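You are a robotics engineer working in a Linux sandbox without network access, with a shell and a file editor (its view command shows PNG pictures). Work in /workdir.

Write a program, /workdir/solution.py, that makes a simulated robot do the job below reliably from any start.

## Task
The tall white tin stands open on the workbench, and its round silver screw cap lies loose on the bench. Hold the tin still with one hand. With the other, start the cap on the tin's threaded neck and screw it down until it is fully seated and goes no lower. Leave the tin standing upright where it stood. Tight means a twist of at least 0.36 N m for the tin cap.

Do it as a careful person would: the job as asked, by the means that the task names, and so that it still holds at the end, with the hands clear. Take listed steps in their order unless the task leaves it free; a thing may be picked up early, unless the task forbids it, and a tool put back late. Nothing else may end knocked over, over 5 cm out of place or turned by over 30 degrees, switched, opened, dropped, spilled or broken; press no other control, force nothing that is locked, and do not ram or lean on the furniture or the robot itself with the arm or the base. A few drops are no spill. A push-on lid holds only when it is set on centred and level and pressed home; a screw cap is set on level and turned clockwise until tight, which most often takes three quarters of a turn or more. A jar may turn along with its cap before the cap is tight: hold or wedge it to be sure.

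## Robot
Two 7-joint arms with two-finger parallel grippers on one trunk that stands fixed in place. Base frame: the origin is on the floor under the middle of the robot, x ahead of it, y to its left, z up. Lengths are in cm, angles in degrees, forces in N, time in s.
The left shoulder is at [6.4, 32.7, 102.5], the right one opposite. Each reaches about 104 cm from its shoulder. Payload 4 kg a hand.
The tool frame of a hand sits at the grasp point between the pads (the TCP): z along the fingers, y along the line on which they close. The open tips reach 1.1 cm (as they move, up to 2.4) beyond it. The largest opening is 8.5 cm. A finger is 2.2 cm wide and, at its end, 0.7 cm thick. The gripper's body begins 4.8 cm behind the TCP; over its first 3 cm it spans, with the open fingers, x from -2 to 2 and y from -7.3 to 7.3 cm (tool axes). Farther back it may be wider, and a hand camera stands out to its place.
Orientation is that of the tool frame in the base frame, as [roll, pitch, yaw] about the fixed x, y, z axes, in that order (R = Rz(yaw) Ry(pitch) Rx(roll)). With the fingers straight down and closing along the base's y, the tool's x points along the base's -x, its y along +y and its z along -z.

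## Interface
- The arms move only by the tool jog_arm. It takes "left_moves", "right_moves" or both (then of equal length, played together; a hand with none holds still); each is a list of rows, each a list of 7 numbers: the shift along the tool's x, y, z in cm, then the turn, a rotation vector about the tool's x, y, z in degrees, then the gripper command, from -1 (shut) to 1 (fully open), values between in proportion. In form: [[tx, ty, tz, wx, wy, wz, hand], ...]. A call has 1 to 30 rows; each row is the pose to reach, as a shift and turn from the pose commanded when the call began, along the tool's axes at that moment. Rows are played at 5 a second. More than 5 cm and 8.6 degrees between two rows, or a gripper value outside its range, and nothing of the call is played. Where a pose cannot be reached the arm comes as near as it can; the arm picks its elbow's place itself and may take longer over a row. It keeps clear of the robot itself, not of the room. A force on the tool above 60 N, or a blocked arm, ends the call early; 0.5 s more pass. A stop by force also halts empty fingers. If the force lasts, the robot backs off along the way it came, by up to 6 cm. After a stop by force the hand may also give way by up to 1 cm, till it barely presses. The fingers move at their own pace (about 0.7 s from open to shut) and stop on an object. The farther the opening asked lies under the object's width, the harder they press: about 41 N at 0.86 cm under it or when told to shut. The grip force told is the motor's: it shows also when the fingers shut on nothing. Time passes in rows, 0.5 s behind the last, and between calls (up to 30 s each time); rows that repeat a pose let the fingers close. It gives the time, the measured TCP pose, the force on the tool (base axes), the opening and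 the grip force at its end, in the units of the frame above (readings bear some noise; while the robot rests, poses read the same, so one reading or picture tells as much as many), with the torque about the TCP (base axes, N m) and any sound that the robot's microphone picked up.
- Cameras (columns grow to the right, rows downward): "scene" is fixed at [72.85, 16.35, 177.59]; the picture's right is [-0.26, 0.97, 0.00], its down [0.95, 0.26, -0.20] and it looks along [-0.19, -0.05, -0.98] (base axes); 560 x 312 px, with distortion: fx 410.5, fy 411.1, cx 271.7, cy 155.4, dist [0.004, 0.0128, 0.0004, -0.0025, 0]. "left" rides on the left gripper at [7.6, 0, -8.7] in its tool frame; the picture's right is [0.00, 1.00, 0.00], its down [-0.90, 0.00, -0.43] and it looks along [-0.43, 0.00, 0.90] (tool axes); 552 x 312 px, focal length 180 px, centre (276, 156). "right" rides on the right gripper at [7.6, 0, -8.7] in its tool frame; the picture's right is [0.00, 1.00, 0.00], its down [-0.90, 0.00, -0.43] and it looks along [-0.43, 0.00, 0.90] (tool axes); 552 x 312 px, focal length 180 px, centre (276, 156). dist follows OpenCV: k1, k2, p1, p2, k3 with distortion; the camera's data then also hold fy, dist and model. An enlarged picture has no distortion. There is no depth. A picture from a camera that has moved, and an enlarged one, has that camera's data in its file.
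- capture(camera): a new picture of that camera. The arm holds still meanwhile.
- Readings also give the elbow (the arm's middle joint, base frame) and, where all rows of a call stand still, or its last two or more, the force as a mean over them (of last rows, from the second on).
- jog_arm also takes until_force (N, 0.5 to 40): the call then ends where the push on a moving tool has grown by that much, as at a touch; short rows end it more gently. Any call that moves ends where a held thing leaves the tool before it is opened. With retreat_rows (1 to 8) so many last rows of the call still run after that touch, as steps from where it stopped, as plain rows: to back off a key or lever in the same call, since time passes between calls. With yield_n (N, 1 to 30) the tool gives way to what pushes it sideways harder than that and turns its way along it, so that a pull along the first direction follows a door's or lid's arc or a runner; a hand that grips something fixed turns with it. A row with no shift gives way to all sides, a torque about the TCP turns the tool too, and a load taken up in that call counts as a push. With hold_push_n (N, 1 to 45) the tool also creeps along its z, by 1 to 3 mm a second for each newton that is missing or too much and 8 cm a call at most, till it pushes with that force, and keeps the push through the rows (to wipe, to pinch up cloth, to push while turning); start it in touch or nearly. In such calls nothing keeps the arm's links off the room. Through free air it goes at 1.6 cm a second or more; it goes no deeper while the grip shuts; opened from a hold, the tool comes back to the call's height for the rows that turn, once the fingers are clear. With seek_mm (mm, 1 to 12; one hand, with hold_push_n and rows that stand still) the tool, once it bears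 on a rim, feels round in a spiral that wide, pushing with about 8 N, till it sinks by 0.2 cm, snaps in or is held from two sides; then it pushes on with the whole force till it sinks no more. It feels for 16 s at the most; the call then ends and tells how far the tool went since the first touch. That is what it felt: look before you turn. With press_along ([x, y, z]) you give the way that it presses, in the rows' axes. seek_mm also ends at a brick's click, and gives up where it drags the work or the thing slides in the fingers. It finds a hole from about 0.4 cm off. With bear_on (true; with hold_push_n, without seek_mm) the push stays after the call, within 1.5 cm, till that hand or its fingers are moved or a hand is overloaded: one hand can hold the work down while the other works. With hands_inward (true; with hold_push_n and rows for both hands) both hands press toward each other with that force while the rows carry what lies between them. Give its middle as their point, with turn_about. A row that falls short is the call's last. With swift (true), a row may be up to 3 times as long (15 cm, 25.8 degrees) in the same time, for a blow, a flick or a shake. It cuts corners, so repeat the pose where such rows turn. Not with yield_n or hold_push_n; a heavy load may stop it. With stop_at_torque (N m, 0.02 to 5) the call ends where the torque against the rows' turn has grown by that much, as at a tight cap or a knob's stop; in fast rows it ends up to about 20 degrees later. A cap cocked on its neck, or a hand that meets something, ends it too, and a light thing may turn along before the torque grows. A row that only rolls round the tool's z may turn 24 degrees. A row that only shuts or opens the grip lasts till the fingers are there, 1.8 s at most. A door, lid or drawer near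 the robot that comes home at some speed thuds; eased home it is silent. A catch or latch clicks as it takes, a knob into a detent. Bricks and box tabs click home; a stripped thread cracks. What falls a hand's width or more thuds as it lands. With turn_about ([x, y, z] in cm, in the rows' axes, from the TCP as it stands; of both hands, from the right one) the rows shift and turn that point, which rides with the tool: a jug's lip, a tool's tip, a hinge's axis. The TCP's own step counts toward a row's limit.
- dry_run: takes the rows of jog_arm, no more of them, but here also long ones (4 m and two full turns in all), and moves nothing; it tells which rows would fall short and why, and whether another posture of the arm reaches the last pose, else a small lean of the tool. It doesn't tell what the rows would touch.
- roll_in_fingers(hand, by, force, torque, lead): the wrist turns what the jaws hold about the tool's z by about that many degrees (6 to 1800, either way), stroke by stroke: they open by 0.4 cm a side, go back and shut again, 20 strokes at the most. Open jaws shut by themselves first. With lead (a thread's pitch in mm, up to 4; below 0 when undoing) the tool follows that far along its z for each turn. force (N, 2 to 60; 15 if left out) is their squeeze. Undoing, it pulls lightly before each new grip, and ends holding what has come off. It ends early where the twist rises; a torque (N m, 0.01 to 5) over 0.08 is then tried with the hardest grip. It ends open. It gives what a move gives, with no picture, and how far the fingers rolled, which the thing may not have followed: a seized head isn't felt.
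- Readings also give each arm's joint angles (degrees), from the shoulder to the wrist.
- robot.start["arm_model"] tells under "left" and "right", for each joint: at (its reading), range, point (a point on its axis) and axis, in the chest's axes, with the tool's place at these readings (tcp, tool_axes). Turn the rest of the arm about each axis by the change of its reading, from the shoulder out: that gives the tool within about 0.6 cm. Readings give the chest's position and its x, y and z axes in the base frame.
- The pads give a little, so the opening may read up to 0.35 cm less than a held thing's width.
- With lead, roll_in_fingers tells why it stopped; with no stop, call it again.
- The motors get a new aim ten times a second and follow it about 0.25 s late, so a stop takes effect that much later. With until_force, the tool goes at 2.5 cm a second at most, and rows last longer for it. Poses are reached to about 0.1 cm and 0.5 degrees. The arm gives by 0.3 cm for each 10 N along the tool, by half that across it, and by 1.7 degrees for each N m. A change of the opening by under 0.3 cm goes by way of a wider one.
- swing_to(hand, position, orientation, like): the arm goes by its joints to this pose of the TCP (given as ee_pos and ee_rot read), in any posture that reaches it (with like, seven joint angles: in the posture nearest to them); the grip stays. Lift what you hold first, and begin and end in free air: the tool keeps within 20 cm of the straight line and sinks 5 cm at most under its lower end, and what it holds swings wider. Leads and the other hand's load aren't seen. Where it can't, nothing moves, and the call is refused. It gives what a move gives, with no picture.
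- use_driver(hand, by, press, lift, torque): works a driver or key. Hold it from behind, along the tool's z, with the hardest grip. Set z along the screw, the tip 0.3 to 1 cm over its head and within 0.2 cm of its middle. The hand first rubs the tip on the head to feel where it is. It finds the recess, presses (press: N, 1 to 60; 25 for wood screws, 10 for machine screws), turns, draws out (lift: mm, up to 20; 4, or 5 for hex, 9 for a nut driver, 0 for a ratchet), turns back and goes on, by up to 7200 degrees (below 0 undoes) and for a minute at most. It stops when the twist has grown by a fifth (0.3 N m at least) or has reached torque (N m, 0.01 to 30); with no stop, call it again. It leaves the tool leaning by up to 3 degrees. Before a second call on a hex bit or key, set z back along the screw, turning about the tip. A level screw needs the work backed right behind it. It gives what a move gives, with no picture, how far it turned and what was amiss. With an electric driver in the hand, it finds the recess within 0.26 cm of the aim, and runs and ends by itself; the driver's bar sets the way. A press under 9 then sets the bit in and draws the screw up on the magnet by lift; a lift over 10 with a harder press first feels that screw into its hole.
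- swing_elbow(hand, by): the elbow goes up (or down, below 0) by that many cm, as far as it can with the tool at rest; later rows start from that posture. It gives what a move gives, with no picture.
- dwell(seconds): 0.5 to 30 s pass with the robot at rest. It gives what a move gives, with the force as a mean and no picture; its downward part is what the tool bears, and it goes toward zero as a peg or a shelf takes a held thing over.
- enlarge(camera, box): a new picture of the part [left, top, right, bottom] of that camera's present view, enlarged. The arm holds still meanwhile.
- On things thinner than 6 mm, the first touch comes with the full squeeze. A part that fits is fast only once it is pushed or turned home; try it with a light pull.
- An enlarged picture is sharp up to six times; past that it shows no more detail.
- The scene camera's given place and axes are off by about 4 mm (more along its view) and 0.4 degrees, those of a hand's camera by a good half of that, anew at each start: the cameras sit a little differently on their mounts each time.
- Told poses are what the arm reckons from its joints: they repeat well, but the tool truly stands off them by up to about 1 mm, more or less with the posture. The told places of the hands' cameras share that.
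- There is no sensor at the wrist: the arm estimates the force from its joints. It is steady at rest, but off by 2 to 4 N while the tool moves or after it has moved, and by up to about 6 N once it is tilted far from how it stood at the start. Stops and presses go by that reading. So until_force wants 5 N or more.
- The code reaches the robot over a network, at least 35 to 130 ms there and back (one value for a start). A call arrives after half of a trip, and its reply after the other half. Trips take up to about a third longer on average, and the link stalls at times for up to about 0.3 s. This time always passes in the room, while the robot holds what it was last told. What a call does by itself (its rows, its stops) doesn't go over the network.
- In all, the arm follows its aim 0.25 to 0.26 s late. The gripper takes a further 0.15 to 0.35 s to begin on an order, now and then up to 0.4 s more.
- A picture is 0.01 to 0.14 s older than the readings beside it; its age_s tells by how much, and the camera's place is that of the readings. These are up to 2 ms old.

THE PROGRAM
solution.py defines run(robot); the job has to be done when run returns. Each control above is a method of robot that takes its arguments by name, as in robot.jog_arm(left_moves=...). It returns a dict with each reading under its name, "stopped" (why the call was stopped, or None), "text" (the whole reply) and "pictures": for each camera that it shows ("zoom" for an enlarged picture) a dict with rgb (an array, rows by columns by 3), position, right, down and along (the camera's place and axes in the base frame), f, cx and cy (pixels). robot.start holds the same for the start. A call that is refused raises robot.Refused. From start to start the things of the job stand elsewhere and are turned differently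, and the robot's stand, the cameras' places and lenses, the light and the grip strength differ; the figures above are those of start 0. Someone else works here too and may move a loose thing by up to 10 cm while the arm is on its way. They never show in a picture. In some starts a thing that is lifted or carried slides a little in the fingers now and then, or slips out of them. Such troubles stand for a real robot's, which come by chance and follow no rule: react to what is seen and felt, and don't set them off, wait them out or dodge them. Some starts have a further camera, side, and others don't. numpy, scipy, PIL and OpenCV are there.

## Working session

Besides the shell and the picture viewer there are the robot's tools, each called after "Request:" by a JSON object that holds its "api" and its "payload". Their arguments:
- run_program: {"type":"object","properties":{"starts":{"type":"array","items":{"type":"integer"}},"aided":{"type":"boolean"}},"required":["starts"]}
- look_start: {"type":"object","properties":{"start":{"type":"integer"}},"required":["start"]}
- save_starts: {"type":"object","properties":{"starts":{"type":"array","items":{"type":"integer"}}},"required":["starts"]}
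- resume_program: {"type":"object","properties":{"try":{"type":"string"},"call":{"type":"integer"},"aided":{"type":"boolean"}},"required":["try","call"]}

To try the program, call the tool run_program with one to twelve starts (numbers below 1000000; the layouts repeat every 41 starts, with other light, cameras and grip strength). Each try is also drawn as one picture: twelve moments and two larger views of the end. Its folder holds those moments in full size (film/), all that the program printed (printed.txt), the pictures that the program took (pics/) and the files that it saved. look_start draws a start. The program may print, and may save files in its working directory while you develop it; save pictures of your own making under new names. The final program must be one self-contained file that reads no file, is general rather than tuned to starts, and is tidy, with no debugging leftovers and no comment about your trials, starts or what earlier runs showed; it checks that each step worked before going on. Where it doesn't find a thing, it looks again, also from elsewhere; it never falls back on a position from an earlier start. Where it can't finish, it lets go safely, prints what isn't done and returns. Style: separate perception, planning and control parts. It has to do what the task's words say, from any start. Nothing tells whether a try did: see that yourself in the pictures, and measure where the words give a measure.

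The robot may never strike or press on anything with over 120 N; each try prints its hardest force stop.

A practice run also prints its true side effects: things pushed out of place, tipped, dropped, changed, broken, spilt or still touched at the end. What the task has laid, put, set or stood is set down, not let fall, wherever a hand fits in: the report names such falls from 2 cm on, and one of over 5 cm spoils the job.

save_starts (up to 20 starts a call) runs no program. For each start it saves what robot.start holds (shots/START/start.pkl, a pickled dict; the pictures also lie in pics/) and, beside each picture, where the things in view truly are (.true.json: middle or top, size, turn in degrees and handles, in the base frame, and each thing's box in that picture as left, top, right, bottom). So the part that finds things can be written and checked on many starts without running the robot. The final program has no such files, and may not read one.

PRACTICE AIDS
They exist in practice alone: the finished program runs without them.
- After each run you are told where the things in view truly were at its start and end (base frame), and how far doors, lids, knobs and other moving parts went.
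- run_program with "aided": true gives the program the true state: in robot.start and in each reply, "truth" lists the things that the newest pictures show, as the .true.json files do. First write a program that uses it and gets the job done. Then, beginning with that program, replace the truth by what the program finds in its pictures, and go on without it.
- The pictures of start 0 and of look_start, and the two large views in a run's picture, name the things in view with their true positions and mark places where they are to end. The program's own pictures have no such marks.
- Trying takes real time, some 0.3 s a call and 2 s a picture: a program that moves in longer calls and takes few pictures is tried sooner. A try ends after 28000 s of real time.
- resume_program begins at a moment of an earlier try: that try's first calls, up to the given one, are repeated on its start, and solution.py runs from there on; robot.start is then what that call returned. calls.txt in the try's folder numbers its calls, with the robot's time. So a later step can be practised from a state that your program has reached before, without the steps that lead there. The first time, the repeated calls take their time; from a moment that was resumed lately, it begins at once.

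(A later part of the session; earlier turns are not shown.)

View /workdir/dev/t.png

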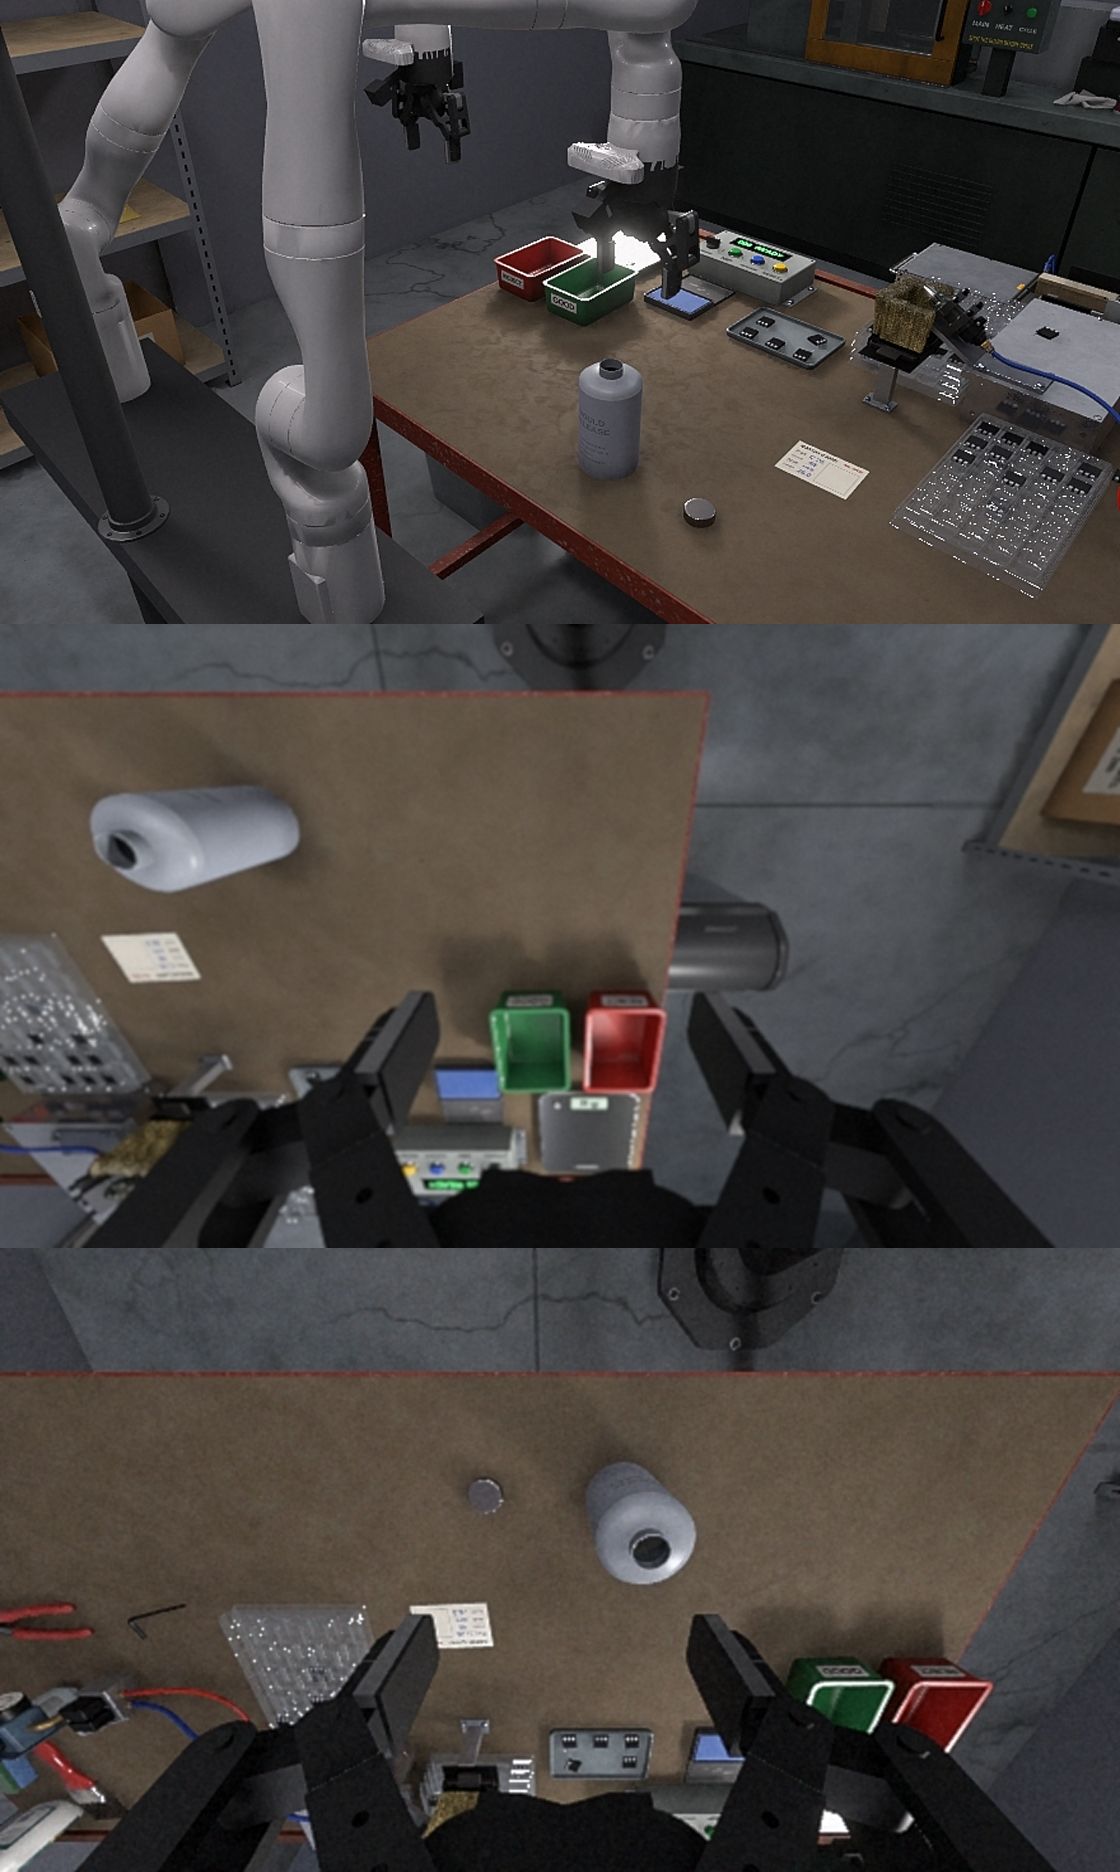

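```bash
cd /workdir; cat > dev/kin.py <<'E'
import numpy as np
from scipy.spatial.transform import Rotation as Rot
def rot(axis, ang):
    x,y,z=axis; c,s=np.cos(ang),np.sin(ang); C=1-c
    return np.array([[c+x*x*C,x*y*C-z*s,x*z*C+y*s],[y*x*C+z*s,c+y*y*C,y*z*C-x*s],[z*x*C-y*s,z*y*C+x*s,c+z*z*C]])
class Arm:
    def __init__(s, start, side):
        m=start['arm_model'][side]
        s.at=np.radians(m['at']); s.lim=np.radians(m['range'])
        c=np.array(start['chest position']); A=np.array(start['chest axes']).T
        s.pts=np.array(m['point'])@A.T+c
        ax=np.array(m['axis'])@A.T; s.ax=ax/np.linalg.norm(ax,axis=1)[:,None]
        s.tcp=A@np.array(m['tcp'])+c
        s.R0=Rot.from_matrix(A@np.array(m['tool_axes']).T).as_matrix()
    def fk(s,q):
        R=np.eye(3); t=np.zeros(3); P=np.empty((7,3)); A=np.empty((7,3))
        for i in range(7):
            P[i]=R@s.pts[i]+t; A[i]=R@s.ax[i]
            R=R@rot(s.ax[i],q[i]-s.at[i]); t=P[i]-R@s.pts[i]
        return R@s.tcp+t, R@s.R0, P, A
E
cat > dev/k1.py <<'E'
import pickle, json, numpy as np, sys
sys.path.insert(0,'dev')
from kin import *
np.set_printoptions(precision=2,suppress=True,linewidth=150)
for i in [0,5,10]:
  s=pickle.load(open(f'shots/{i}/start.pkl','rb'))
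  for side in ['left','right']:
    a=Arm(s,side)
    p,R,P,A=a.fk(np.zeros(7))
    print(i,side,np.degrees(a.at)); 
    if i==0: print(p,R,P,A,sep='\n')
for i in range(40):
  s=pickle.load(open(f'shots/{i}/start.pkl','rb'))
  t=json.load(open(f'shots/{i}/pics/000_scene.true.json'))['things'][0]
  c=np.array(t['centre'][:2])
  print(i,c,t['yaw'],'dL %.1f dR %.1f'%(np.linalg.norm(c-[6,33]),np.linalg.norm(c-[6,-33])), s['left_joint angles'], s['right_joint angles'])
E
python3 dev/k1.py
```

```text
0 left [124.3  -26.29  95.1   88.61  26.22  89.06 150.79]
[  6.01  32.87 206.94]
[[-1.  0. -0.]
 [-0. -1.  0.]
 [-0.  0.  1.]]
[[  6.    33.    89.63]
 [  6.    33.53 102.47]
 [  6.    34.17 123.51]
 [  6.    33.53 144.55]
 [  6.01  32.89 165.39]
 [  6.01  32.88 175.99]
 [  6.01  32.87 192.73]]
[[ 0.  0. -1.]
 [-0.  1.  0.]
 [ 0.  0.  1.]
 [ 0.  1. -0.]
 [-0.  0.  1.]
 [-0.  1. -0.]
 [-0.  0.  1.]]
0 right [  7.6   19.11 -30.67  72.66   9.66  90.69 143.23]
[  5.99 -32.86 206.93]
[[-1. -0. -0.]
 [ 0. -1. -0.]
 [-0. -0.  1.]]
[[  6.   -33.    89.63]
 [  6.   -33.53 102.47]
 [  6.   -34.17 123.51]
 [  6.   -33.54 144.54]
 [  5.99 -32.9  165.39]
 [  5.99 -32.88 175.98]
 [  5.98 -32.86 192.73]]
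[[ 0.  0.  1.]
 [ 0.  1.  0.]
 [ 0. -0. -1.]
 [-0.  1. -0.]
 [ 0.  0. -1.]
 [ 0.  1.  0.]
 [ 0.  0. -1.]]
5 left [ 46.98  37.55   2.25  44.13  -1.42  98.29 134.57]
5 right [ -53.42   -6.33  -21.35   98.91   -2.31   87.02 -147.65]
10 left [ 27.63   2.31  -3.49  80.15   0.14  97.54 148.86]
10 right [-27.97  16.2  -61.35  89.26  14.22  83.03 145.88]
0 [71.1 13.1] -45.0 dL 68.1 dR 79.8 [124.3, -26.3, 95.1, 88.6, 26.2, 89.1, 150.8] [7.6, 19.1, -30.7, 72.7, 9.7, 90.7, 143.2]
1 [67.5  9.6] -45.0 dL 65.8 dR 74.8 [-33.5, 28.4, -69.9, 79.5, 26.5, 89.9, 146.0] [31.5, 8.7, -6.1, 79.4, 1.0, 92.0, 142.3]
2 [67.5  9.6] -45.0 dL 65.8 dR 74.8 [-24.7, 9.7, -50.3, 79.6, 7.5, 94.1, 155.3] [-5.9, 19.4, -44.2, 83.6, 13.5, 82.5, 141.6]
3 [71.1 -8.1] -45.0 dL 77.0 dR 69.7 [41.4, 14.0, 0.6, 70.5, -0.2, 95.5, 139.0] [-30.8, 21.1, -54.7, 83.3, 17.2, 84.4, 156.3]
4 [71.1  6. ] -45.0 dL 70.5 dR 75.9 [-1.6, 10.3, -25.8, 89.8, 4.5, 81.0, 155.5] [32.0, 9.1, -5.7, 72.3, 0.9, 98.6, 142.5]
5 [ 49.5 -36. ] -90.0 dL 81.6 dR 43.6 [47.0, 37.5, 2.2, 44.1, -1.4, 98.3, 134.6] [-53.4, -6.3, -21.3, 98.9, -2.3, 87.0, -147.7]
6 [67.5  2.5] -45.0 dL 68.6 dR 71.0 [-9.8, 16.0, -43.8, 84.7, 11.1, 83.5, 146.0] [-14.5, 10.5, -41.3, 76.4, 6.9, 95.6, 154.2]
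7 [67.5  9.5] -45.0 dL 65.8 dR 74.8 [-39.4, 34.7, -83.8, 82.0, 34.6, 93.1, 139.0] [-10.1, 18.3, -46.8, 85.5, 13.4, 82.0, 142.8]
8 [67.5  9.6] -45.0 dL 65.8 dR 74.8 [-22.0, 7.4, -43.5, 82.6, 5.1, 92.0, 158.9] [35.9, 9.7, -2.1, 78.7, 0.3, 91.5, 142.0]
9 [71.1  6. ] -45.0 dL 70.5 dR 75.9 [6.8, 7.1, -12.8, 85.4, 1.6, 87.6, 160.4] [-0.2, 15.1, -33.1, 77.6, 8.2, 89.7, 148.2]
10 [78.1  6. ] -45.0 dL 77.0 dR 82.0 [27.6, 2.3, -3.5, 80.1, 0.1, 97.5, 148.9] [-28.0, 16.2, -61.4, 89.3, 14.2, 83.0, 145.9]
11 [67.5  2.5] -45.0 dL 68.6 dR 71.0 [-2.3, 14.4, -34.0, 80.3, 8.0, 87.7, 148.8] [-11.5, 13.9, -44.2, 72.9, 9.7, 96.9, 149.3]
12 [67.5 16.6] -45.0 dL 63.6 dR 79.0 [0.1, 8.4, -22.3, 76.8, 3.2, 95.4, 158.2] [38.3, 12.4, -2.0, 76.3, 0.4, 91.3, 139.7]
13 [71.1 -1. ] -45.0 dL 73.4 dR 72.5 [8.9, 21.0, -32.7, 69.6, 11.4, 92.3, 140.6] [2.0, 13.5, -28.6, 73.5, 6.6, 94.4, 150.6]
14 [71.1 -1. ] -45.0 dL 73.4 dR 72.5 [33.3, 7.8, -2.8, 74.1, 0.4, 98.2, 144.0] [-3.6, 13.5, -34.6, 76.5, 7.6, 92.2, 150.1]
15 [ 44.5 -41. ] -90.0 dL 83.4 dR 39.3 [45.4, 36.2, 5.8, 36.0, -3.6, 108.0, 138.2] [8.1, 8.7, 38.9, 85.4, -5.5, 87.8, -149.3]
16 [64.  6.] -45.0 dL 64.0 dR 69.9 [137.6, -37.8, 89.9, 85.2, 37.9, 93.7, 135.1] [-22.1, 19.9, -61.9, 85.1, 17.6, 85.4, 140.2]
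17 [71.1  6. ] -45.0 dL 70.5 dR 75.9 [17.8, 2.1, -13.4, 81.6, 0.5, 96.4, 148.8] [32.8, 8.0, -3.8, 78.2, 0.5, 93.8, 143.5]
18 [71.1 -8.1] -45.0 dL 77.0 dR 69.7 [37.5, 12.7, -3.5, 75.5, 0.9, 91.8, 139.0] [-42.8, 18.4, -79.7, 85.6, 18.1, 91.1, 143.9]
19 [67.5  2.5] -45.0 dL 68.6 dR 71.0 [27.9, 7.0, -8.8, 75.8, 1.4, 97.0, 144.0] [18.6, 5.8, -17.3, 80.2, 1.7, 94.2, 144.4]
20 [71.1 13.1] -45.0 dL 68.1 dR 79.8 [2.8, 3.3, -11.4, 78.7, 0.7, 97.9, 166.1] [28.9, 5.7, -5.7, 78.6, 0.6, 95.8, 145.3]
21 [71.1 13.1] -45.0 dL 68.1 dR 79.8 [-42.3, 33.7, -87.2, 78.9, 34.2, 97.6, 140.5] [6.1, 19.0, -32.0, 74.4, 9.9, 89.3, 143.2]
22 [67.5 16.6] -45.0 dL 63.6 dR 79.0 [-5.7, 12.5, -13.2, 87.2, 2.9, 80.6, 172.4] [16.2, 20.6, -20.8, 77.6, 7.2, 83.1, 143.4]
23 [74.6 -4.6] -45.0 dL 78.2 dR 74.2 [32.6, 9.6, -5.9, 76.3, 1.0, 94.2, 141.7] [-24.0, 19.4, -62.4, 87.2, 17.2, 83.9, 141.1]
24 [74.6 16.6] -45.0 dL 70.5 dR 84.7 [-31.3, 27.6, -66.7, 79.0, 25.2, 89.3, 146.8] [34.4, 7.9, -1.8, 79.4, 0.2, 92.8, 143.8]
25 [74.6  2.5] -45.0 dL 75.1 dR 77.2 [1.7, 17.3, -33.7, 79.6, 9.5, 86.0, 145.1] [-14.1, 10.9, -41.4, 78.9, 7.2, 92.9, 153.6]
26 [64.  13.1] -45.0 dL 61.3 dR 74.1 [7.7, 8.9, -14.6, 80.8, 2.2, 90.6, 157.9] [38.5, 12.4, -1.3, 69.2, 0.3, 98.4, 140.3]
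27 [74.6  2.5] -45.0 dL 75.1 dR 77.2 [27.8, 8.3, -10.0, 75.9, 1.4, 95.9, 142.5] [-30.9, 27.8, -65.6, 81.0, 25.2, 87.0, 146.6]
28 [74.6 16.6] -45.0 dL 70.5 dR 84.7 [-34.3, 30.2, -72.1, 82.0, 28.7, 88.1, 143.7] [23.6, 22.9, -15.4, 69.9, 5.9, 88.0, 142.0]
29 [ 44.5 -41. ] -90.0 dL 83.4 dR 39.3 [50.1, 23.7, 1.9, 75.1, -0.8, 81.4, 131.9] [-13.0, 16.5, 27.9, 81.8, -7.7, 83.5, -139.2]
30 [71.1 -8.1] -45.0 dL 77.0 dR 69.7 [19.4, 22.4, -20.4, 71.5, 7.7, 87.4, 141.3] [-28.4, 12.2, -58.8, 75.1, 10.7, 98.1, 151.7]
31 [67.5 16.6] -45.0 dL 63.6 dR 79.0 [-45.7, 21.3, -88.2, 80.5, 21.5, 98.2, 140.8] [19.8, 21.9, -19.6, 66.6, 7.2, 92.6, 142.2]
32 [ 49.5 -36. ] -90.0 dL 81.6 dR 43.6 [41.0, 33.2, 2.9, 35.3, -1.7, 111.5, 140.8] [-5.6, 20.6, 39.4, 78.7, -13.0, 85.2, -135.8]
33 [67.5  2.5] -45.0 dL 68.6 dR 71.0 [-1.2, 13.6, -31.4, 78.4, 6.7, 89.9, 150.2] [30.0, 6.2, -5.1, 76.2, 0.6, 97.6, 145.1]
34 [71.1 -1.1] -45.0 dL 73.5 dR 72.5 [27.6, 6.3, -7.8, 75.4, 0.9, 98.3, 144.8] [-9.0, 17.1, -44.9, 83.0, 12.1, 84.7, 144.3]
35 [71.1 13.1] -45.0 dL 68.1 dR 79.8 [-34.4, 26.5, -84.0, 84.2, 26.4, 92.5, 132.3] [11.6, 21.0, -28.3, 73.8, 9.8, 87.5, 141.4]
36 [71.1 -8.1] -45.0 dL 77.0 dR 69.7 [32.3, 7.2, -3.5, 77.3, 0.5, 95.6, 144.2] [-32.8, 23.7, -79.6, 81.2, 23.3, 94.0, 135.8]
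37 [67.5  9.6] -45.0 dL 65.8 dR 74.8 [-43.7, 27.3, -92.6, 86.9, 27.3, 94.0, 132.8] [6.7, 20.2, -33.1, 74.2, 10.8, 88.6, 141.7]
38 [64.  -1.1] -45.0 dL 67.3 dR 66.2 [33.1, 7.0, -2.3, 74.9, 0.3, 98.1, 144.7] [-12.8, 14.2, -45.7, 77.3, 10.1, 92.6, 148.4]
39 [64. -1.] -45.0 dL 67.2 dR 66.2 [-4.1, 15.9, -39.3, 74.3, 10.0, 93.2, 146.5] [-27.4, 23.5, -55.4, 81.3, 19.2, 85.1, 152.6]
```

```bash
cd /workdir; cat > dev/lib.py <<'E'
import numpy as np, pickle, cv2
from scipy.spatial.transform import Rotation as Rot
np.set_printoptions(precision=2,suppress=True,linewidth=150)
def rot(axis, ang):
    x,y,z=axis; c,s=np.cos(ang),np.sin(ang); C=1-c
    return np.array([[c+x*x*C,x*y*C-z*s,x*z*C+y*s],[y*x*C+z*s,c+y*y*C,y*z*C-x*s],[z*x*C-y*s,z*y*C+x*s,c+z*z*C]])
class Arm:
    def __init__(s, start, side):
        m=start['arm_model'][side]
        s.at=np.radians(m['at']); s.lim=np.radians(m['range'])
        c=np.array(start['chest position']); A=np.array(start['chest axes']).T
        s.pts=np.array(m['point'])@A.T+c
        ax=np.array(m['axis'])@A.T; s.ax=ax/np.linalg.norm(ax,axis=1)[:,None]
        s.tcp=A@np.array(m['tcp'])+c
        s.R0=Rot.from_matrix(A@np.array(m['tool_axes']).T).as_matrix()
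    def fk(s,q):
        R=np.eye(3); t=np.zeros(3); P=np.empty((7,3)); A=np.empty((7,3))
        for i in range(7):
            P[i]=R@s.pts[i]+t; A[i]=R@s.ax[i]
            R=R@rot(s.ax[i],q[i]-s.at[i]); t=P[i]-R@s.pts[i]
        return R@s.tcp+t, R@s.R0, P, A
    def ik(s,p,R,q):
        q=np.array(q,float)
        for it in range(80):
            p0,R0,P,A=s.fk(q)
            e=np.r_[(p-p0)/30,Rot.from_matrix(R@R0.T).as_rotvec()]
            if np.linalg.norm(e)<1e-4: return q
            J=np.vstack([np.cross(A,p0-P).T/30,A.T])
            dq=J.T@np.linalg.solve(J@J.T+0.003*np.eye(6),e)
            dq*=min(1,0.4/np.abs(dq).max())
            q=np.clip(q+dq,s.lim[:,0],s.lim[:,1])
        return None
def frame(psi,tilt): return Rot.from_euler('xyz',[180,-tilt,psi],degrees=True).as_matrix()
class Bot:
    def __init__(s,robot):
        s.r=robot; s.last=dict(robot.start); s.grip={'left':1.0,'right':1.0}; s.n=0
    def call(s,name,show=True,**k):
        r=getattr(s.r,name)(**k)
        s.last.update({a:b for a,b in r.items() if a!='pictures'})
        if show: print('>>',name,{a:b for a,b in k.items() if 'moves' not in a},'pics',list(r.get('pictures',{})),'\n',r['text'])
        return r
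    def pose(s,side):
        return np.array(s.last[side+'_ee_pos']),Rot.from_euler('xyz',s.last[side+'_ee_rot'],degrees=True).as_matrix()
    def rows(s,side,p,R,step=3,ang=6,grip=None,hold=0):
        p0,R0=s.pose(side)
        if R is None: R=R0
        if grip is not None: s.grip[side]=grip
        d=R0.T@(np.array(p)-p0); w=Rot.from_matrix(R0.T@R).as_rotvec(degrees=True)
        n=int(max(1,np.ceil(np.linalg.norm(d)/step),np.ceil(np.linalg.norm(w)/ang)))
        rows=[[*(d*k/n),*(w*k/n),s.grip[side]] for k in range(1,n+1)]
        return [[float(x) for x in r] for r in rows+[rows[-1]]*hold]
    def move(s,side,p,R=None,step=3,ang=6,grip=None,hold=0,show=True,**k):
        return s.call('jog_arm',show,**{side+'_moves':s.rows(side,p,R,step,ang,grip,hold)},**k)
    def save(s,name,r):
        pickle.dump({k:v for k,v in r.items()},open(name+'.pkl','wb'))
E
cat > dev/e1.py <<'E'
def run(robot):
    b=Bot(robot)
    tin=np.array([71.1,13.1,0]); cap=np.array([82.1,1.4,78.75])
    L=Arm(robot.start,'left'); Rr=Arm(robot.start,'right')
    RL=frame(-45,90); RR=frame(25,40)
    pl=tin+[0,0,105]-16*RL[:,2]
    q=L.ik(pl,RL,np.radians([0,30,0,90,0,0,0])); print(np.degrees(q))
    b.call('swing_to',hand='left',position=list(pl),orientation=[180,-90,-45],like=list(np.degrees(q)))
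    pr=cap+[0,0,25]-8*RR[:,2]
    q=Rr.ik(pr,RR,np.radians([20,30,0,70,0,40,0])); print(np.degrees(q))
    b.call('swing_to',hand='right',position=list(pr),orientation=[180,-40,25],like=list(np.degrees(q)))
    r=b.move('left',tin+[0,0,87]-16*RL[:,2],RL); b.save('l16',r)
    r=b.call('capture',camera='left'); b.save('l16c',r)
    r=b.move('left',tin+[0,0,87]-7*RL[:,2],RL); b.save('l7',r)
    r=b.call('enlarge',camera='left',box=[176,0,376,113]); b.save('l7z',r)
    print({k:v for k,v in r['pictures']['zoom'].items() if k!='rgb'},r['pictures']['zoom']['rgb'].shape)
    r=b.move('right',cap+[0,0,7],RR); b.save('r7',r)
    r=b.call('enlarge',camera='right',box=[206,110,346,220]); b.save('r7z',r)
    print({k:v for k,v in r['pictures']['zoom'].items() if k!='rgb'},r['pictures']['zoom']['rgb'].shape)
    r=b.call('dry_run',right_moves=[[0,0,1,0,0,0,1],[0,0,40,0,0,0,1]]); print(r.keys())
    r=b.call('capture',camera='scene')
E
cat dev/lib.py dev/e1.py > solution.py
```

```text
(no output)
```

Request:
{"api": "run_program", "payload": {"starts": [0], "aided": true}}

```text
start 0: the program ran to its end; ended at 25 s after 10 calls; force stops 0; side effects: none; picture: runs/003_start0/film.png
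truly, at the start (base frame, cm): mould release tin middle [71.1, 13.1, 86.1], turned -45.0 degrees
truly, at the end (base frame, cm): mould release tin middle [71.1, 13.1, 86.1], turned -45.0 degrees; tin cap middle [82.0, 1.4, 78.7], turned -45.0 degrees; batch card middle [100.4, 10.6, 78.0], turned -42.0 degrees; upper front blister tray middle [122.2, 3.2, 80.5], turned -45.0 degrees; good bin middle [70.7, 58.0, 81.0], turned -43.0 degrees; blister tray middle [122.2, 3.2, 78.8], turned -45.0 degrees; first near bristle tuft middle [114.5, 28.8, 89.5], turned to 0.0 degrees (shut 0.0, open 50.0); second near bristle tuft middle [116.8, 26.6, 89.5], turned to -0.0 degrees (shut 0.0, open 50.0); first near bristle tips middle [114.5, 28.8, 92.7], slid to -0.0 (shut 0.0, open 2.8); second near bristle tips middle [116.8, 26.6, 92.7], slid to -0.0 (shut 0.0, open 2.8); raw component middle [101.3, 42.6, 78.7], turned -44.0 degrees; first left bristle tuft middle [114.1, 32.0, 89.6], turned to 0.0 degrees (shut 0.0, open 50.0); raw component middle [105.0, 39.0, 78.7], turned -38.0 degrees; first left bristle tips middle [114.1, 32.0, 92.8], slid to -0.0 (shut 0.0, open 2.8)
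truly, parts that move: first near bristle tuft turns from 0 (shut) to 50 (open) degrees: 0 at the start, 0 to 0 on the way, 0 at the end; second near bristle tuft turns from 0 (shut) to 50 (open) degrees: -0 at the start, -0 to -0 on the way, -0 at the end; first near bristle tips slides from 0 (shut) to 28 (open) mm: -0 at the start, -0 to -0 on the way, -0 at the end; second near bristle tips slides from 0 (shut) to 28 (open) mm: -0 at the start, -0 to -0 on the way, -0 at the end; first left bristle tuft turns from 0 (shut) to 50 (open) degrees: 0 at the start, 0 to 0 on the way, 0 at the end; first left bristle tips slides from 0 (shut) to 28 (open) mm: -0 at the start, -0 to -0 on the way, -0 at the end
8.17, 86.98]
left_ee_rot: [164.3, -89.6, -29.1]
left_wrist_force: [2.9, -1.5, 0.2]
left_moment: [-0.04, -0.16, -0.31]
left_grip_width: 8.52
left_grip_force: 0.0
left_joint angles: [-41.3, 81.0, -43.7, 111.5, 65.8, -51.0, 22.6]
left_elbow: [36.72, 60.89, 109.49]
right_ee_pos: [77.43, -0.78, 109.9]
right_ee_rot: [179.8, -39.9, 25.2]
right_wrist_force: [0.5, 1.0, 1.5]
right_moment: [-0.08, 0.15, 0.01]
right_grip_width: 8.52
right_grip_force: 0.1
right_joint angles: [23.7, 40.1, -0.6, 51.8, -0.3, 48.3, 1.3]
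right_elbow: [31.01, -22.6, 134.7]
left joints allow a turn about the tool's z of: [200.0, -340.0]
chest position: [0.0, 0.0, 102.47]
chest axes: [[1.0, 0.0, 0.0], [0.0, 1.0, 0.0], [0.0, 0.0, 1.0]]
>> enlarge {'camera': 'left', 'box': [176, 0, 376, 113]} pics ['zoom'] 
 2.76 times; it has an f, cx and cy of its own
{'position': array([59.99, 24.17, 94.64]), 'right': array([-0.7 , -0.71,  0.  ]), 'down': array([-0.31,  0.31, -0.9 ]), 'along': array([ 0.64, -0.63, -0.44]), 'f': 498.1, 'cx': 276.0, 'cy': 430.6, 'age_s': 0.087} (312, 552, 3)
>> jog_arm {} pics [] 
 clock: 24.4
left_ee_pos: [66.15, 18.16, 86.99]
left_ee_rot: [165.2, -89.6, -30.1]
left_wrist_force: [3.7, -1.5, -0.2]
left_moment: [-0.11, -0.21, -0.47]
left_grip_width: 8.52
left_grip_force: 0.1
left_joint angles: [-41.3, 81.0, -43.7, 111.5, 65.8, -51.0, 22.6]
left_elbow: [36.72, 60.89, 109.49]
right_ee_pos: [82.12, 1.49, 85.72]
right_ee_rot: [-179.6, -40.2, 24.9]
right_wrist_force: [0.7, 0.4, 0.4]
right_moment: [0.05, 0.33, 0.12]
right_grip_width: 8.52
right_grip_force: 0.1
right_joint angles: [23.4, 58.8, -1.2, 59.6, -0.4, 21.4, 1.6]
right_elbow: [39.2, -19.21, 124.32]
right joints allow a turn about the tool's z of: [210.0, -210.0]
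chest position: [0.0, 0.0, 102.47]
chest axes: [[1.0, 0.0, 0.0], [0.0, 1.0, 0.0], [0.0, 0.0, 1.0]]
>> enlarge {'camera': 'right', 'box': [206, 110, 346, 220]} pics ['zoom'] 
 2.84 times; it has an f, cx and cy of its own
{'position': array([82.32,  1.5 , 97.27]), 'right': array([ 0.43, -0.91, -0.01]), 'down': array([-0.88, -0.41, -0.25]), 'along': array([ 0.23,  0.11, -0.97]), 'f': 511.9, 'cx': 276.0, 'cy': 130.5, 'age_s': 0.069} (312, 552, 3)
>> dry_run {} pics [] 
 right hand would fall short: row 2 (row 2: joint 4 at its end (1 is at the shoulder); short by 24.5 cm and 0.0 degrees; no clear posture reaches the last pose from here)
dict_keys(['stopped', 'text', 'right hand would fall short', 'truth', 'pictures'])
>> capture {'camera': 'scene'} pics ['scene'] 
 taken
```

```bash
cd /workdir; ls -R runs/003_start0 | head -60; cat runs/003_start0/calls.txt; head -60 runs/003_start0/printed.txt
```

```text
runs/003_start0:
calls.txt
film
film.png
l16.pkl
l16c.pkl
l7.pkl
l7z.pkl
pics
printed.txt
r7.pkl
r7z.pkl
solution.py

runs/003_start0/film:
00_0s.png
01_0s.png
02_10s.png
03_10s.png
04_17s.png
05_17s.png
06_24s.png
07_24s.png
08_25s.png
09_25s.png
10_25s.png
11_25s.png

runs/003_start0/pics:
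000_left.json
000_left.png
000_right.json
000_right.png
000_scene.json
000_scene.png
006_left.json
006_left.png
008_zoom.json
008_zoom.png
011_zoom.json
011_zoom.png
013_scene.json
013_scene.png
1 9.5 s swing_to
2 17.5 s swing_to
3 19.5 s jog_arm
4 19.6 s capture
5 21.8 s jog_arm
6 21.9 s enlarge
7 24.4 s jog_arm
8 24.6 s enlarge
9 24.7 s dry_run
10 24.8 s capture
[-58.87  54.37 -53.87 124.77  70.68 -46.56   1.34]
>> swing_to {'hand': 'left', 'position': [np.float64(59.786291501015235), np.float64(24.41370849898476), np.float64(105.0)], 'orientation': [180, -90, -45], 'like': [np.float64(-58.874168162950546), np.float64(54.36553819243248), np.float64(-53.866055936087875), np.float64(124.77497413735517), np.float64(70.684498995879), np.float64(-46.56436622582031), np.float64(1.3401023971916952)]} pics [] 
 clock: 9.5
left_ee_pos: [59.78, 24.38, 105.0]
left_ee_rot: [-24.4, -90.0, 159.3]
left_wrist_force: [2.5, -3.5, 1.0]
left_moment: [-0.02, -0.1, -0.07]
left_grip_width: 8.52
left_grip_force: 0.0
left_joint angles: [-58.7, 54.3, -53.6, 124.7, 70.9, -46.9, 1.3]
left_elbow: [22.89, 62.41, 127.41]
right_ee_pos: [44.26, -12.51, 111.92]
right_ee_rot: [-180.0, 0.1, -180.0]
right_wrist_force: [-1.6, 0.8, 2.1]
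right_moment: [-0.09, -0.21, 0.14]
right_grip_width: 8.52
right_grip_force: 0.1
right_joint angles: [7.6, 19.1, -30.7, 72.7, 9.7, 90.7, 143.2]
right_elbow: [19.41, -31.79, 142.3]
chest position: [0.0, 0.0, 102.47]
chest axes: [[1.0, 0.0, 0.0], [0.0, 1.0, 0.0], [0.0, 0.0, 1.0]]
[23.34 40.08 -1.32 51.94  0.3  47.99  0.85]
>> swing_to {'hand': 'right', 'position': [np.float64(77.4394926714433), np.float64(-0.773230258193474), np.float64(109.87835554495183)], 'orientation': [180, -40, 25], 'like': [np.float64(23.339535447732615), np.float64(40.083940953733695), np.float64(-1.3159276977262788), np.float64(51.93537463290212), np.float64(0.295209129454352), np.float64(47.98964127550146), np.float64(0.8475217960283034)]} pics [] 
 clock: 17.5
left_ee_pos: [59.82, 24.4, 105.0]
left_ee_rot: [141.4, -90.0, -6.4]
left_wrist_force: [2.1, -1.8, 1.0]
left_moment: [0.08, -0.07, -0.29]
left_grip_width: 8.52
left_grip_force: 0.1
left_joint angles: [-58.7, 54.4, -53.6, 124.6, 71.0, -46.8, 1.2]
left_elbow: [22.89, 62.41, 127.41]
right_ee_pos: [77.43, -0.79, 109.87]
right_ee_rot: [179.8, -39.9, 25.2]
right_wrist_force: [0.1, 0.5, 2.5]
right_moment: [-0.08, 0.18, 0.09]
right_grip_width: 8.52
right_grip_force: 0.1
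right_joint angles: [23.7, 40.1, -0.5, 51.8, -0.3, 48.2, 1.3]
right_elbow: [31.01, -22.6, 134.7]
chest position: [0.0, 0.0, 102.47]
chest axes: [[1.0, 0.0, 0.0], [0.0, 1.0, 0.0], [0.0, 0.0, 1.0]]
>> jog_arm {} pics [] 
 clock: 19.5
left_ee_pos: [59.74, 24.39, 86.97]
left_ee_rot: [-21.7, -89.8, 156.6]
left_wrist_force: [2.6, -0.9, 1.7]
left_moment: [0.1, 0.1, -0.41]
left_grip_width: 8.52
left_grip_force: 0.2
left_joint angles: [-52.6, 80.2, -39.3, 118.8, 77.3, -53.5, 20.6]
left_elbow: [30.6, 66.32, 110.0]
right_ee_pos: [77.43, -0.8, 109.9]
right_ee_rot: [179.8, -39.9, 25.2]
right_wrist_force: [0.3, 1.4, 0.6]
right_moment: [-0.08, 0.05, 0.02]
right_grip_width: 8.52
right_grip_force: 0.0
right_joint angles: [23.7, 40.1, -0.6, 51.8, -0.3, 48.2, 1.3]
right_elbow: [31.01, -22.6, 134.7]
```

View /workdir/runs/003_start0/film.png

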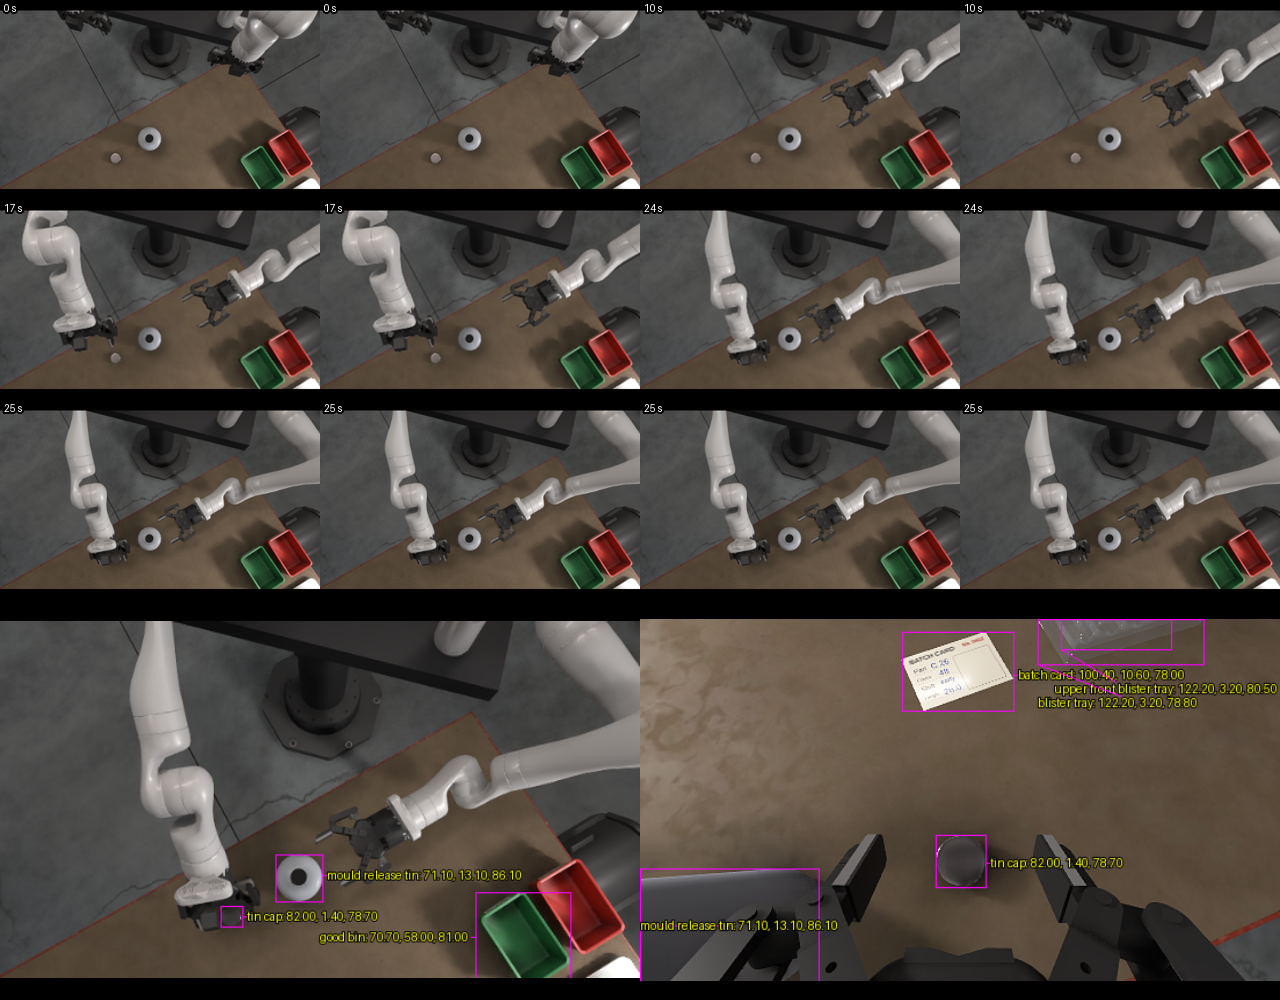

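```bash
cd /workdir; cat > dev/mont.py <<'E'
import sys,cv2,numpy as np
# usage: mont.py out cols scale files...
out,cols,sc=sys.argv[1],int(sys.argv[2]),float(sys.argv[3])
ims=[]
for f in sys.argv[4:]:
    im=cv2.imread(f); im=cv2.resize(im,(int(552*sc),int(312*sc)),interpolation=cv2.INTER_CUBIC)
    cv2.putText(im,'/'.join(f.split('/')[-3:]).replace('/pics','').replace('.png',''),(3,12),0,0.4,(0,255,255),1); ims.append(im)
while len(ims)%cols: ims.append(np.zeros_like(ims[0]))
cv2.imwrite(out,np.vstack([np.hstack(ims[j:j+cols]) for j in range(0,len(ims),cols)]))
E
python3 dev/mont.py dev/t.png 2 1.5 runs/003_start0/pics/{006_left,008_zoom,011_zoom,013_scene}.png
```

```text
(no output)
```

View /workdir/dev/t.png

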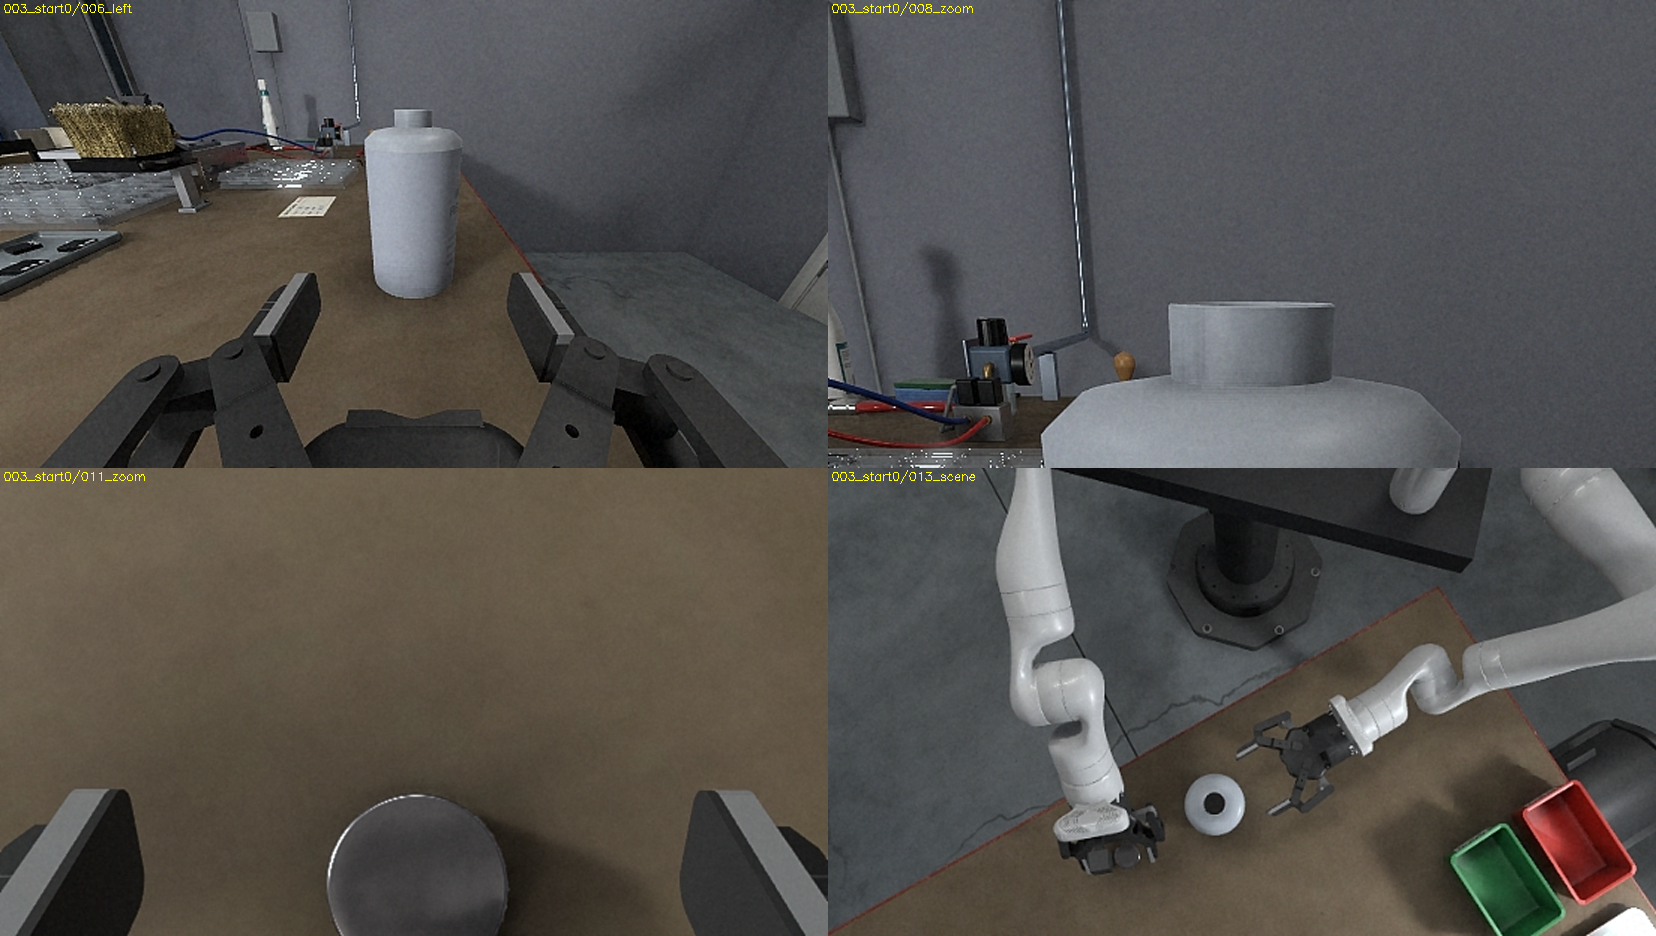

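```bash
cd /workdir; python3 - <<'E'
s=open('dev/lib.py').read()
s=s.replace("""        if show: print('>>',name,{a:b for a,b in k.items() if 'moves' not in a},'pics',list(r.get('pictures',{})),'\\n',r['text'])""",
"""        s.n+=1
        if show:
            side=k.get('hand') or ('left' if 'left_moves' in k else 'right')
            std=('left_','right_','chest','clock','text','truth','pictures')
            print(s.n,name,{a:b for a,b in k.items() if 'moves' not in a and a not in('like','position')},'t',r.get('clock'),{a:b for a,b in r.items() if not a.startswith(std) and b is not None and 'joints allow' not in a})
            if side+'_ee_pos' in r:
                for sd in (['left','right'] if show=='both' else [side]):
                    print('    ',sd,r[sd+'_ee_pos'],r[sd+'_ee_rot'],'F',r[sd+'_wrist_force'],'M',r[sd+'_moment'],'w',r[sd+'_grip_width'],r[sd+'_grip_force'])
                extra=[l for l in r['text'].split('\\n') if not l.startswith(std) and 'joints allow' not in l]
                if extra: print('     TEXT',extra)""")
open('dev/lib.py','w').write(s)
E
cat > dev/e2.py <<'E'
def run(robot):
    b=Bot(robot)
    tin=np.array([71.08,13.08,0]); cap=np.array([82.03,1.41,0])
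    L=Arm(robot.start,'left'); Rr=Arm(robot.start,'right')
    RL=frame(-40,90); RR=frame(25,40)
    pl=tin+[0,0,105]-16*RL[:,2]
    q=L.ik(pl,RL,np.radians([0,30,0,90,0,0,0]))
    b.call('swing_to',hand='left',position=list(pl),orientation=[180,-90,-40],like=list(np.degrees(q)))
    pr=cap+[0,0,104]-8*RR[:,2]
    q=Rr.ik(pr,RR,np.radians([20,30,0,70,0,40,0]))
    b.call('swing_to',hand='right',position=list(pr),orientation=[180,-40,25],like=list(np.degrees(q)))
    b.move('left',tin+[0,0,87.5]-16*RL[:,2],RL)
    b.move('left',tin+[0,0,87.5]-3.5*RL[:,2],RL,step=2)
    b.move('left',tin+[0,0,87.5]-3.5*RL[:,2],RL,hold=2)
    b.call('capture',camera='left')
    b.move('left',tin+[0,0,87.5]-0.0*RL[:,2],RL,step=0.3,hold=2)
    b.call('capture',camera='left')
    r=b.call('jog_arm',left_moves=[[0,0,0,0,0,0,-1]]*3); b.grip['left']=-1
    r=b.call('capture',camera='left'); print(r['truth'])
    h=np.array([np.cos(np.radians(25)),np.sin(np.radians(25)),0])
    g=cap-0.635*h+[0,0,80.67]
    b.move('right',g+[0,0,5],RR,grip=0.6)
    b.move('right',g+[0,0,5],RR,hold=1)
    b.call('capture',camera='right')
    b.move('right',g,RR,step=0.6,hold=2,until_force=8)
    b.call('capture',camera='right')
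    r=b.call('jog_arm',right_moves=[[0,0,0,0,0,0,-1]]*3); b.grip['right']=-1
    r=b.call('capture',camera='right'); print([t for t in r['truth'] if 'cap' in t['name']])
    b.move('right',g+[0,0,20],RR,step=2)
    r=b.call('capture',camera='right'); print([t for t in r['truth'] if 'cap' in t['name']])
    RR=frame(70,40)
    h=np.array([np.cos(np.radians(70)),np.sin(np.radians(70)),0])
    g=tin-0.635*h+[0,0,94.2+2.67]
    b.move('right',g+[0,0,3],RR,step=2,ang=4)
    b.move('right',g+[0,0,0.5],RR,step=1,hold=2)
    r=b.call('capture',camera='right'); print([t for t in r['truth'] if 'tin' in t['name']])
    r=b.call('enlarge',camera='left',box=[176,0,376,113])
    b.move('right',g+[0,0,-1.6],RR,step=0.15,hold=2,until_force=6,show='both')
    r=b.call('enlarge',camera='left',box=[176,0,376,113]); print([t for t in r['truth'] if 'tin' in t['name']])
E
cat dev/lib.py dev/e2.py > solution.py
```

```text
(no output)
```

Request:
{"api": "run_program", "payload": {"starts": [0], "aided": true}}

```text
start 0: the program ran to its end; ended at 48 s after 25 calls; force stops 0; side effects: release tin is still touched; release tin/cap is still touched; picture: runs/004_start0/film.png
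truly, at the start (base frame, cm): mould release tin middle [71.1, 13.1, 86.1], turned -45.0 degrees
truly, at the end (base frame, cm): mould release tin middle [71.0, 13.1, 86.1], turned -45.0 degrees; tin cap middle [71.0, 13.1, 94.1], turned 0.0 degrees; batch card middle [100.4, 10.6, 78.0], turned -42.0 degrees; raw component middle [101.3, 42.6, 78.7], turned -44.0 degrees; raw component middle [97.7, 46.3, 78.7], turned -38.0 degrees; raw component middle [105.0, 39.0, 78.7], turned -38.0 degrees
truly, parts that move: first near bristle tuft turns from 0 (shut) to 50 (open) degrees: 0 at the start, 0 to 0 on the way, 0 at the end; first near bristle tips slides from 0 (shut) to 28 (open) mm: -0 at the start, -0 to -0 on the way, -0 at the end; second near bristle tuft turns from 0 (shut) to 50 (open) degrees: -0 at the start, -0 to -0 on the way, -0 at the end; second near bristle tips slides from 0 (shut) to 28 (open) mm: -0 at the start, -0 to -0 on the way, -0 at the end; first left bristle tuft turns from 0 (shut) to 50 (open) degrees: 0 at the start, 0 to 0 on the way, 0 at the end
one {'taken': ''}
16 jog_arm {} t 36.9 {}
     right [81.51, 1.17, 80.68] [-179.9, -40.0, 24.9] F [-0.5, -0.2, 0.2] M [0.11, 0.04, 0.17] w 3.96 40.6
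17 capture {'camera': 'right'} t None {'taken': ''}
[{'name': 'tin cap', 'centre': [82.0, 1.4, 78.8], 'size': [4.0, 4.0, 1.5], 'yaw': -45.0, 'tilt': 0, 'foot_top_z': [78.0, 79.5]}]
18 jog_arm {} t 39.6 {}
     right [81.29, 1.17, 100.61] [-179.9, -39.9, 24.8] F [0.4, 1.1, 1.6] M [-0.07, 0.31, 0.07] w 3.96 40.6
19 capture {'camera': 'right'} t None {'taken': ''}
[{'name': 'tin cap', 'centre': [81.9, 1.5, 98.7], 'size': [4.0, 4.0, 1.5], 'yaw': -45.0, 'tilt': 0, 'foot_top_z': [97.9, 99.5]}]
20 jog_arm {} t 42.7 {}
     right [70.91, 12.52, 99.78] [179.2, -39.9, 70.4] F [-2.0, 0.8, 0.9] M [0.06, 0.06, -0.17] w 3.96 40.3
21 jog_arm {} t 44.4 {}
     right [70.87, 12.48, 97.38] [-179.8, -40.0, 69.8] F [-1.9, 1.2, 0.5] M [-0.03, 0.06, -0.04] w 3.96 39.9
22 capture {'camera': 'right'} t None {'taken': ''}
[{'name': 'mould release tin', 'centre': [71.0, 13.2, 86.1], 'size': [8.4, 8.4, 16.2], 'yaw': -45.0, 'tilt': 0, 'foot_top_z': [78.0, 94.2]}, {'name': 'tin cap', 'centre': [71.1, 13.1, 95.5], 'size': [4.0, 4.0, 1.5], 'yaw': 0.0, 'tilt': 0, 'foot_top_z': [94.7, 96.3]}]
23 enlarge {'camera': 'left', 'box': [176, 0, 376, 113]} t None {'2.76 times; it has an f, cx and cy of its own': ''}
24 jog_arm {'until_force': 6} t 48.1 {'stopped': "stopped in row 14 (right hand): the force on the tool changed by as much as was asked; the commanded pose now lies on the row's line, as far along as the tool got", 'stopped in row 14 (right hand)': "the force on the tool changed by as much as was asked; the commanded pose now lies on the row's line, as far along as the tool got"}
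     left [71.02, 13.06, 87.51] [0.7, -89.7, 139.4] F [1.4, -1.9, 1.4] M [0.26, -0.03, -0.1] w 8.16 40.0
     right [70.85, 12.5, 95.98] [-179.8, -40.0, 69.8] F [-0.9, 1.0, 2.1] M [0.0, 0.08, 0.08] w 3.96 40.7
     TEXT ["stopped in row 14 (right hand): the force on the tool changed by as much as was asked; the commanded pose now lies on the row's line, as far along as the tool got"]
25 enlarge {'camera': 'left', 'box': [176, 0, 376, 113]} t None {'2.76 times; it has an f, cx and cy of its own': ''}
[{'name': 'mould release tin', 'centre': [71.0, 13.1, 86.1], 'size': [8.4, 8.4, 16.2], 'yaw': -45.0, 'tilt': 0, 'foot_top_z': [78.0, 94.2]}, {'name': 'tin cap', 'centre': [71.0, 13.1, 94.1], 'size': [4.0, 4.0, 1.5], 'yaw': 0.0, 'tilt': 0, 'foot_top_z': [93.3, 94.8]}]
```

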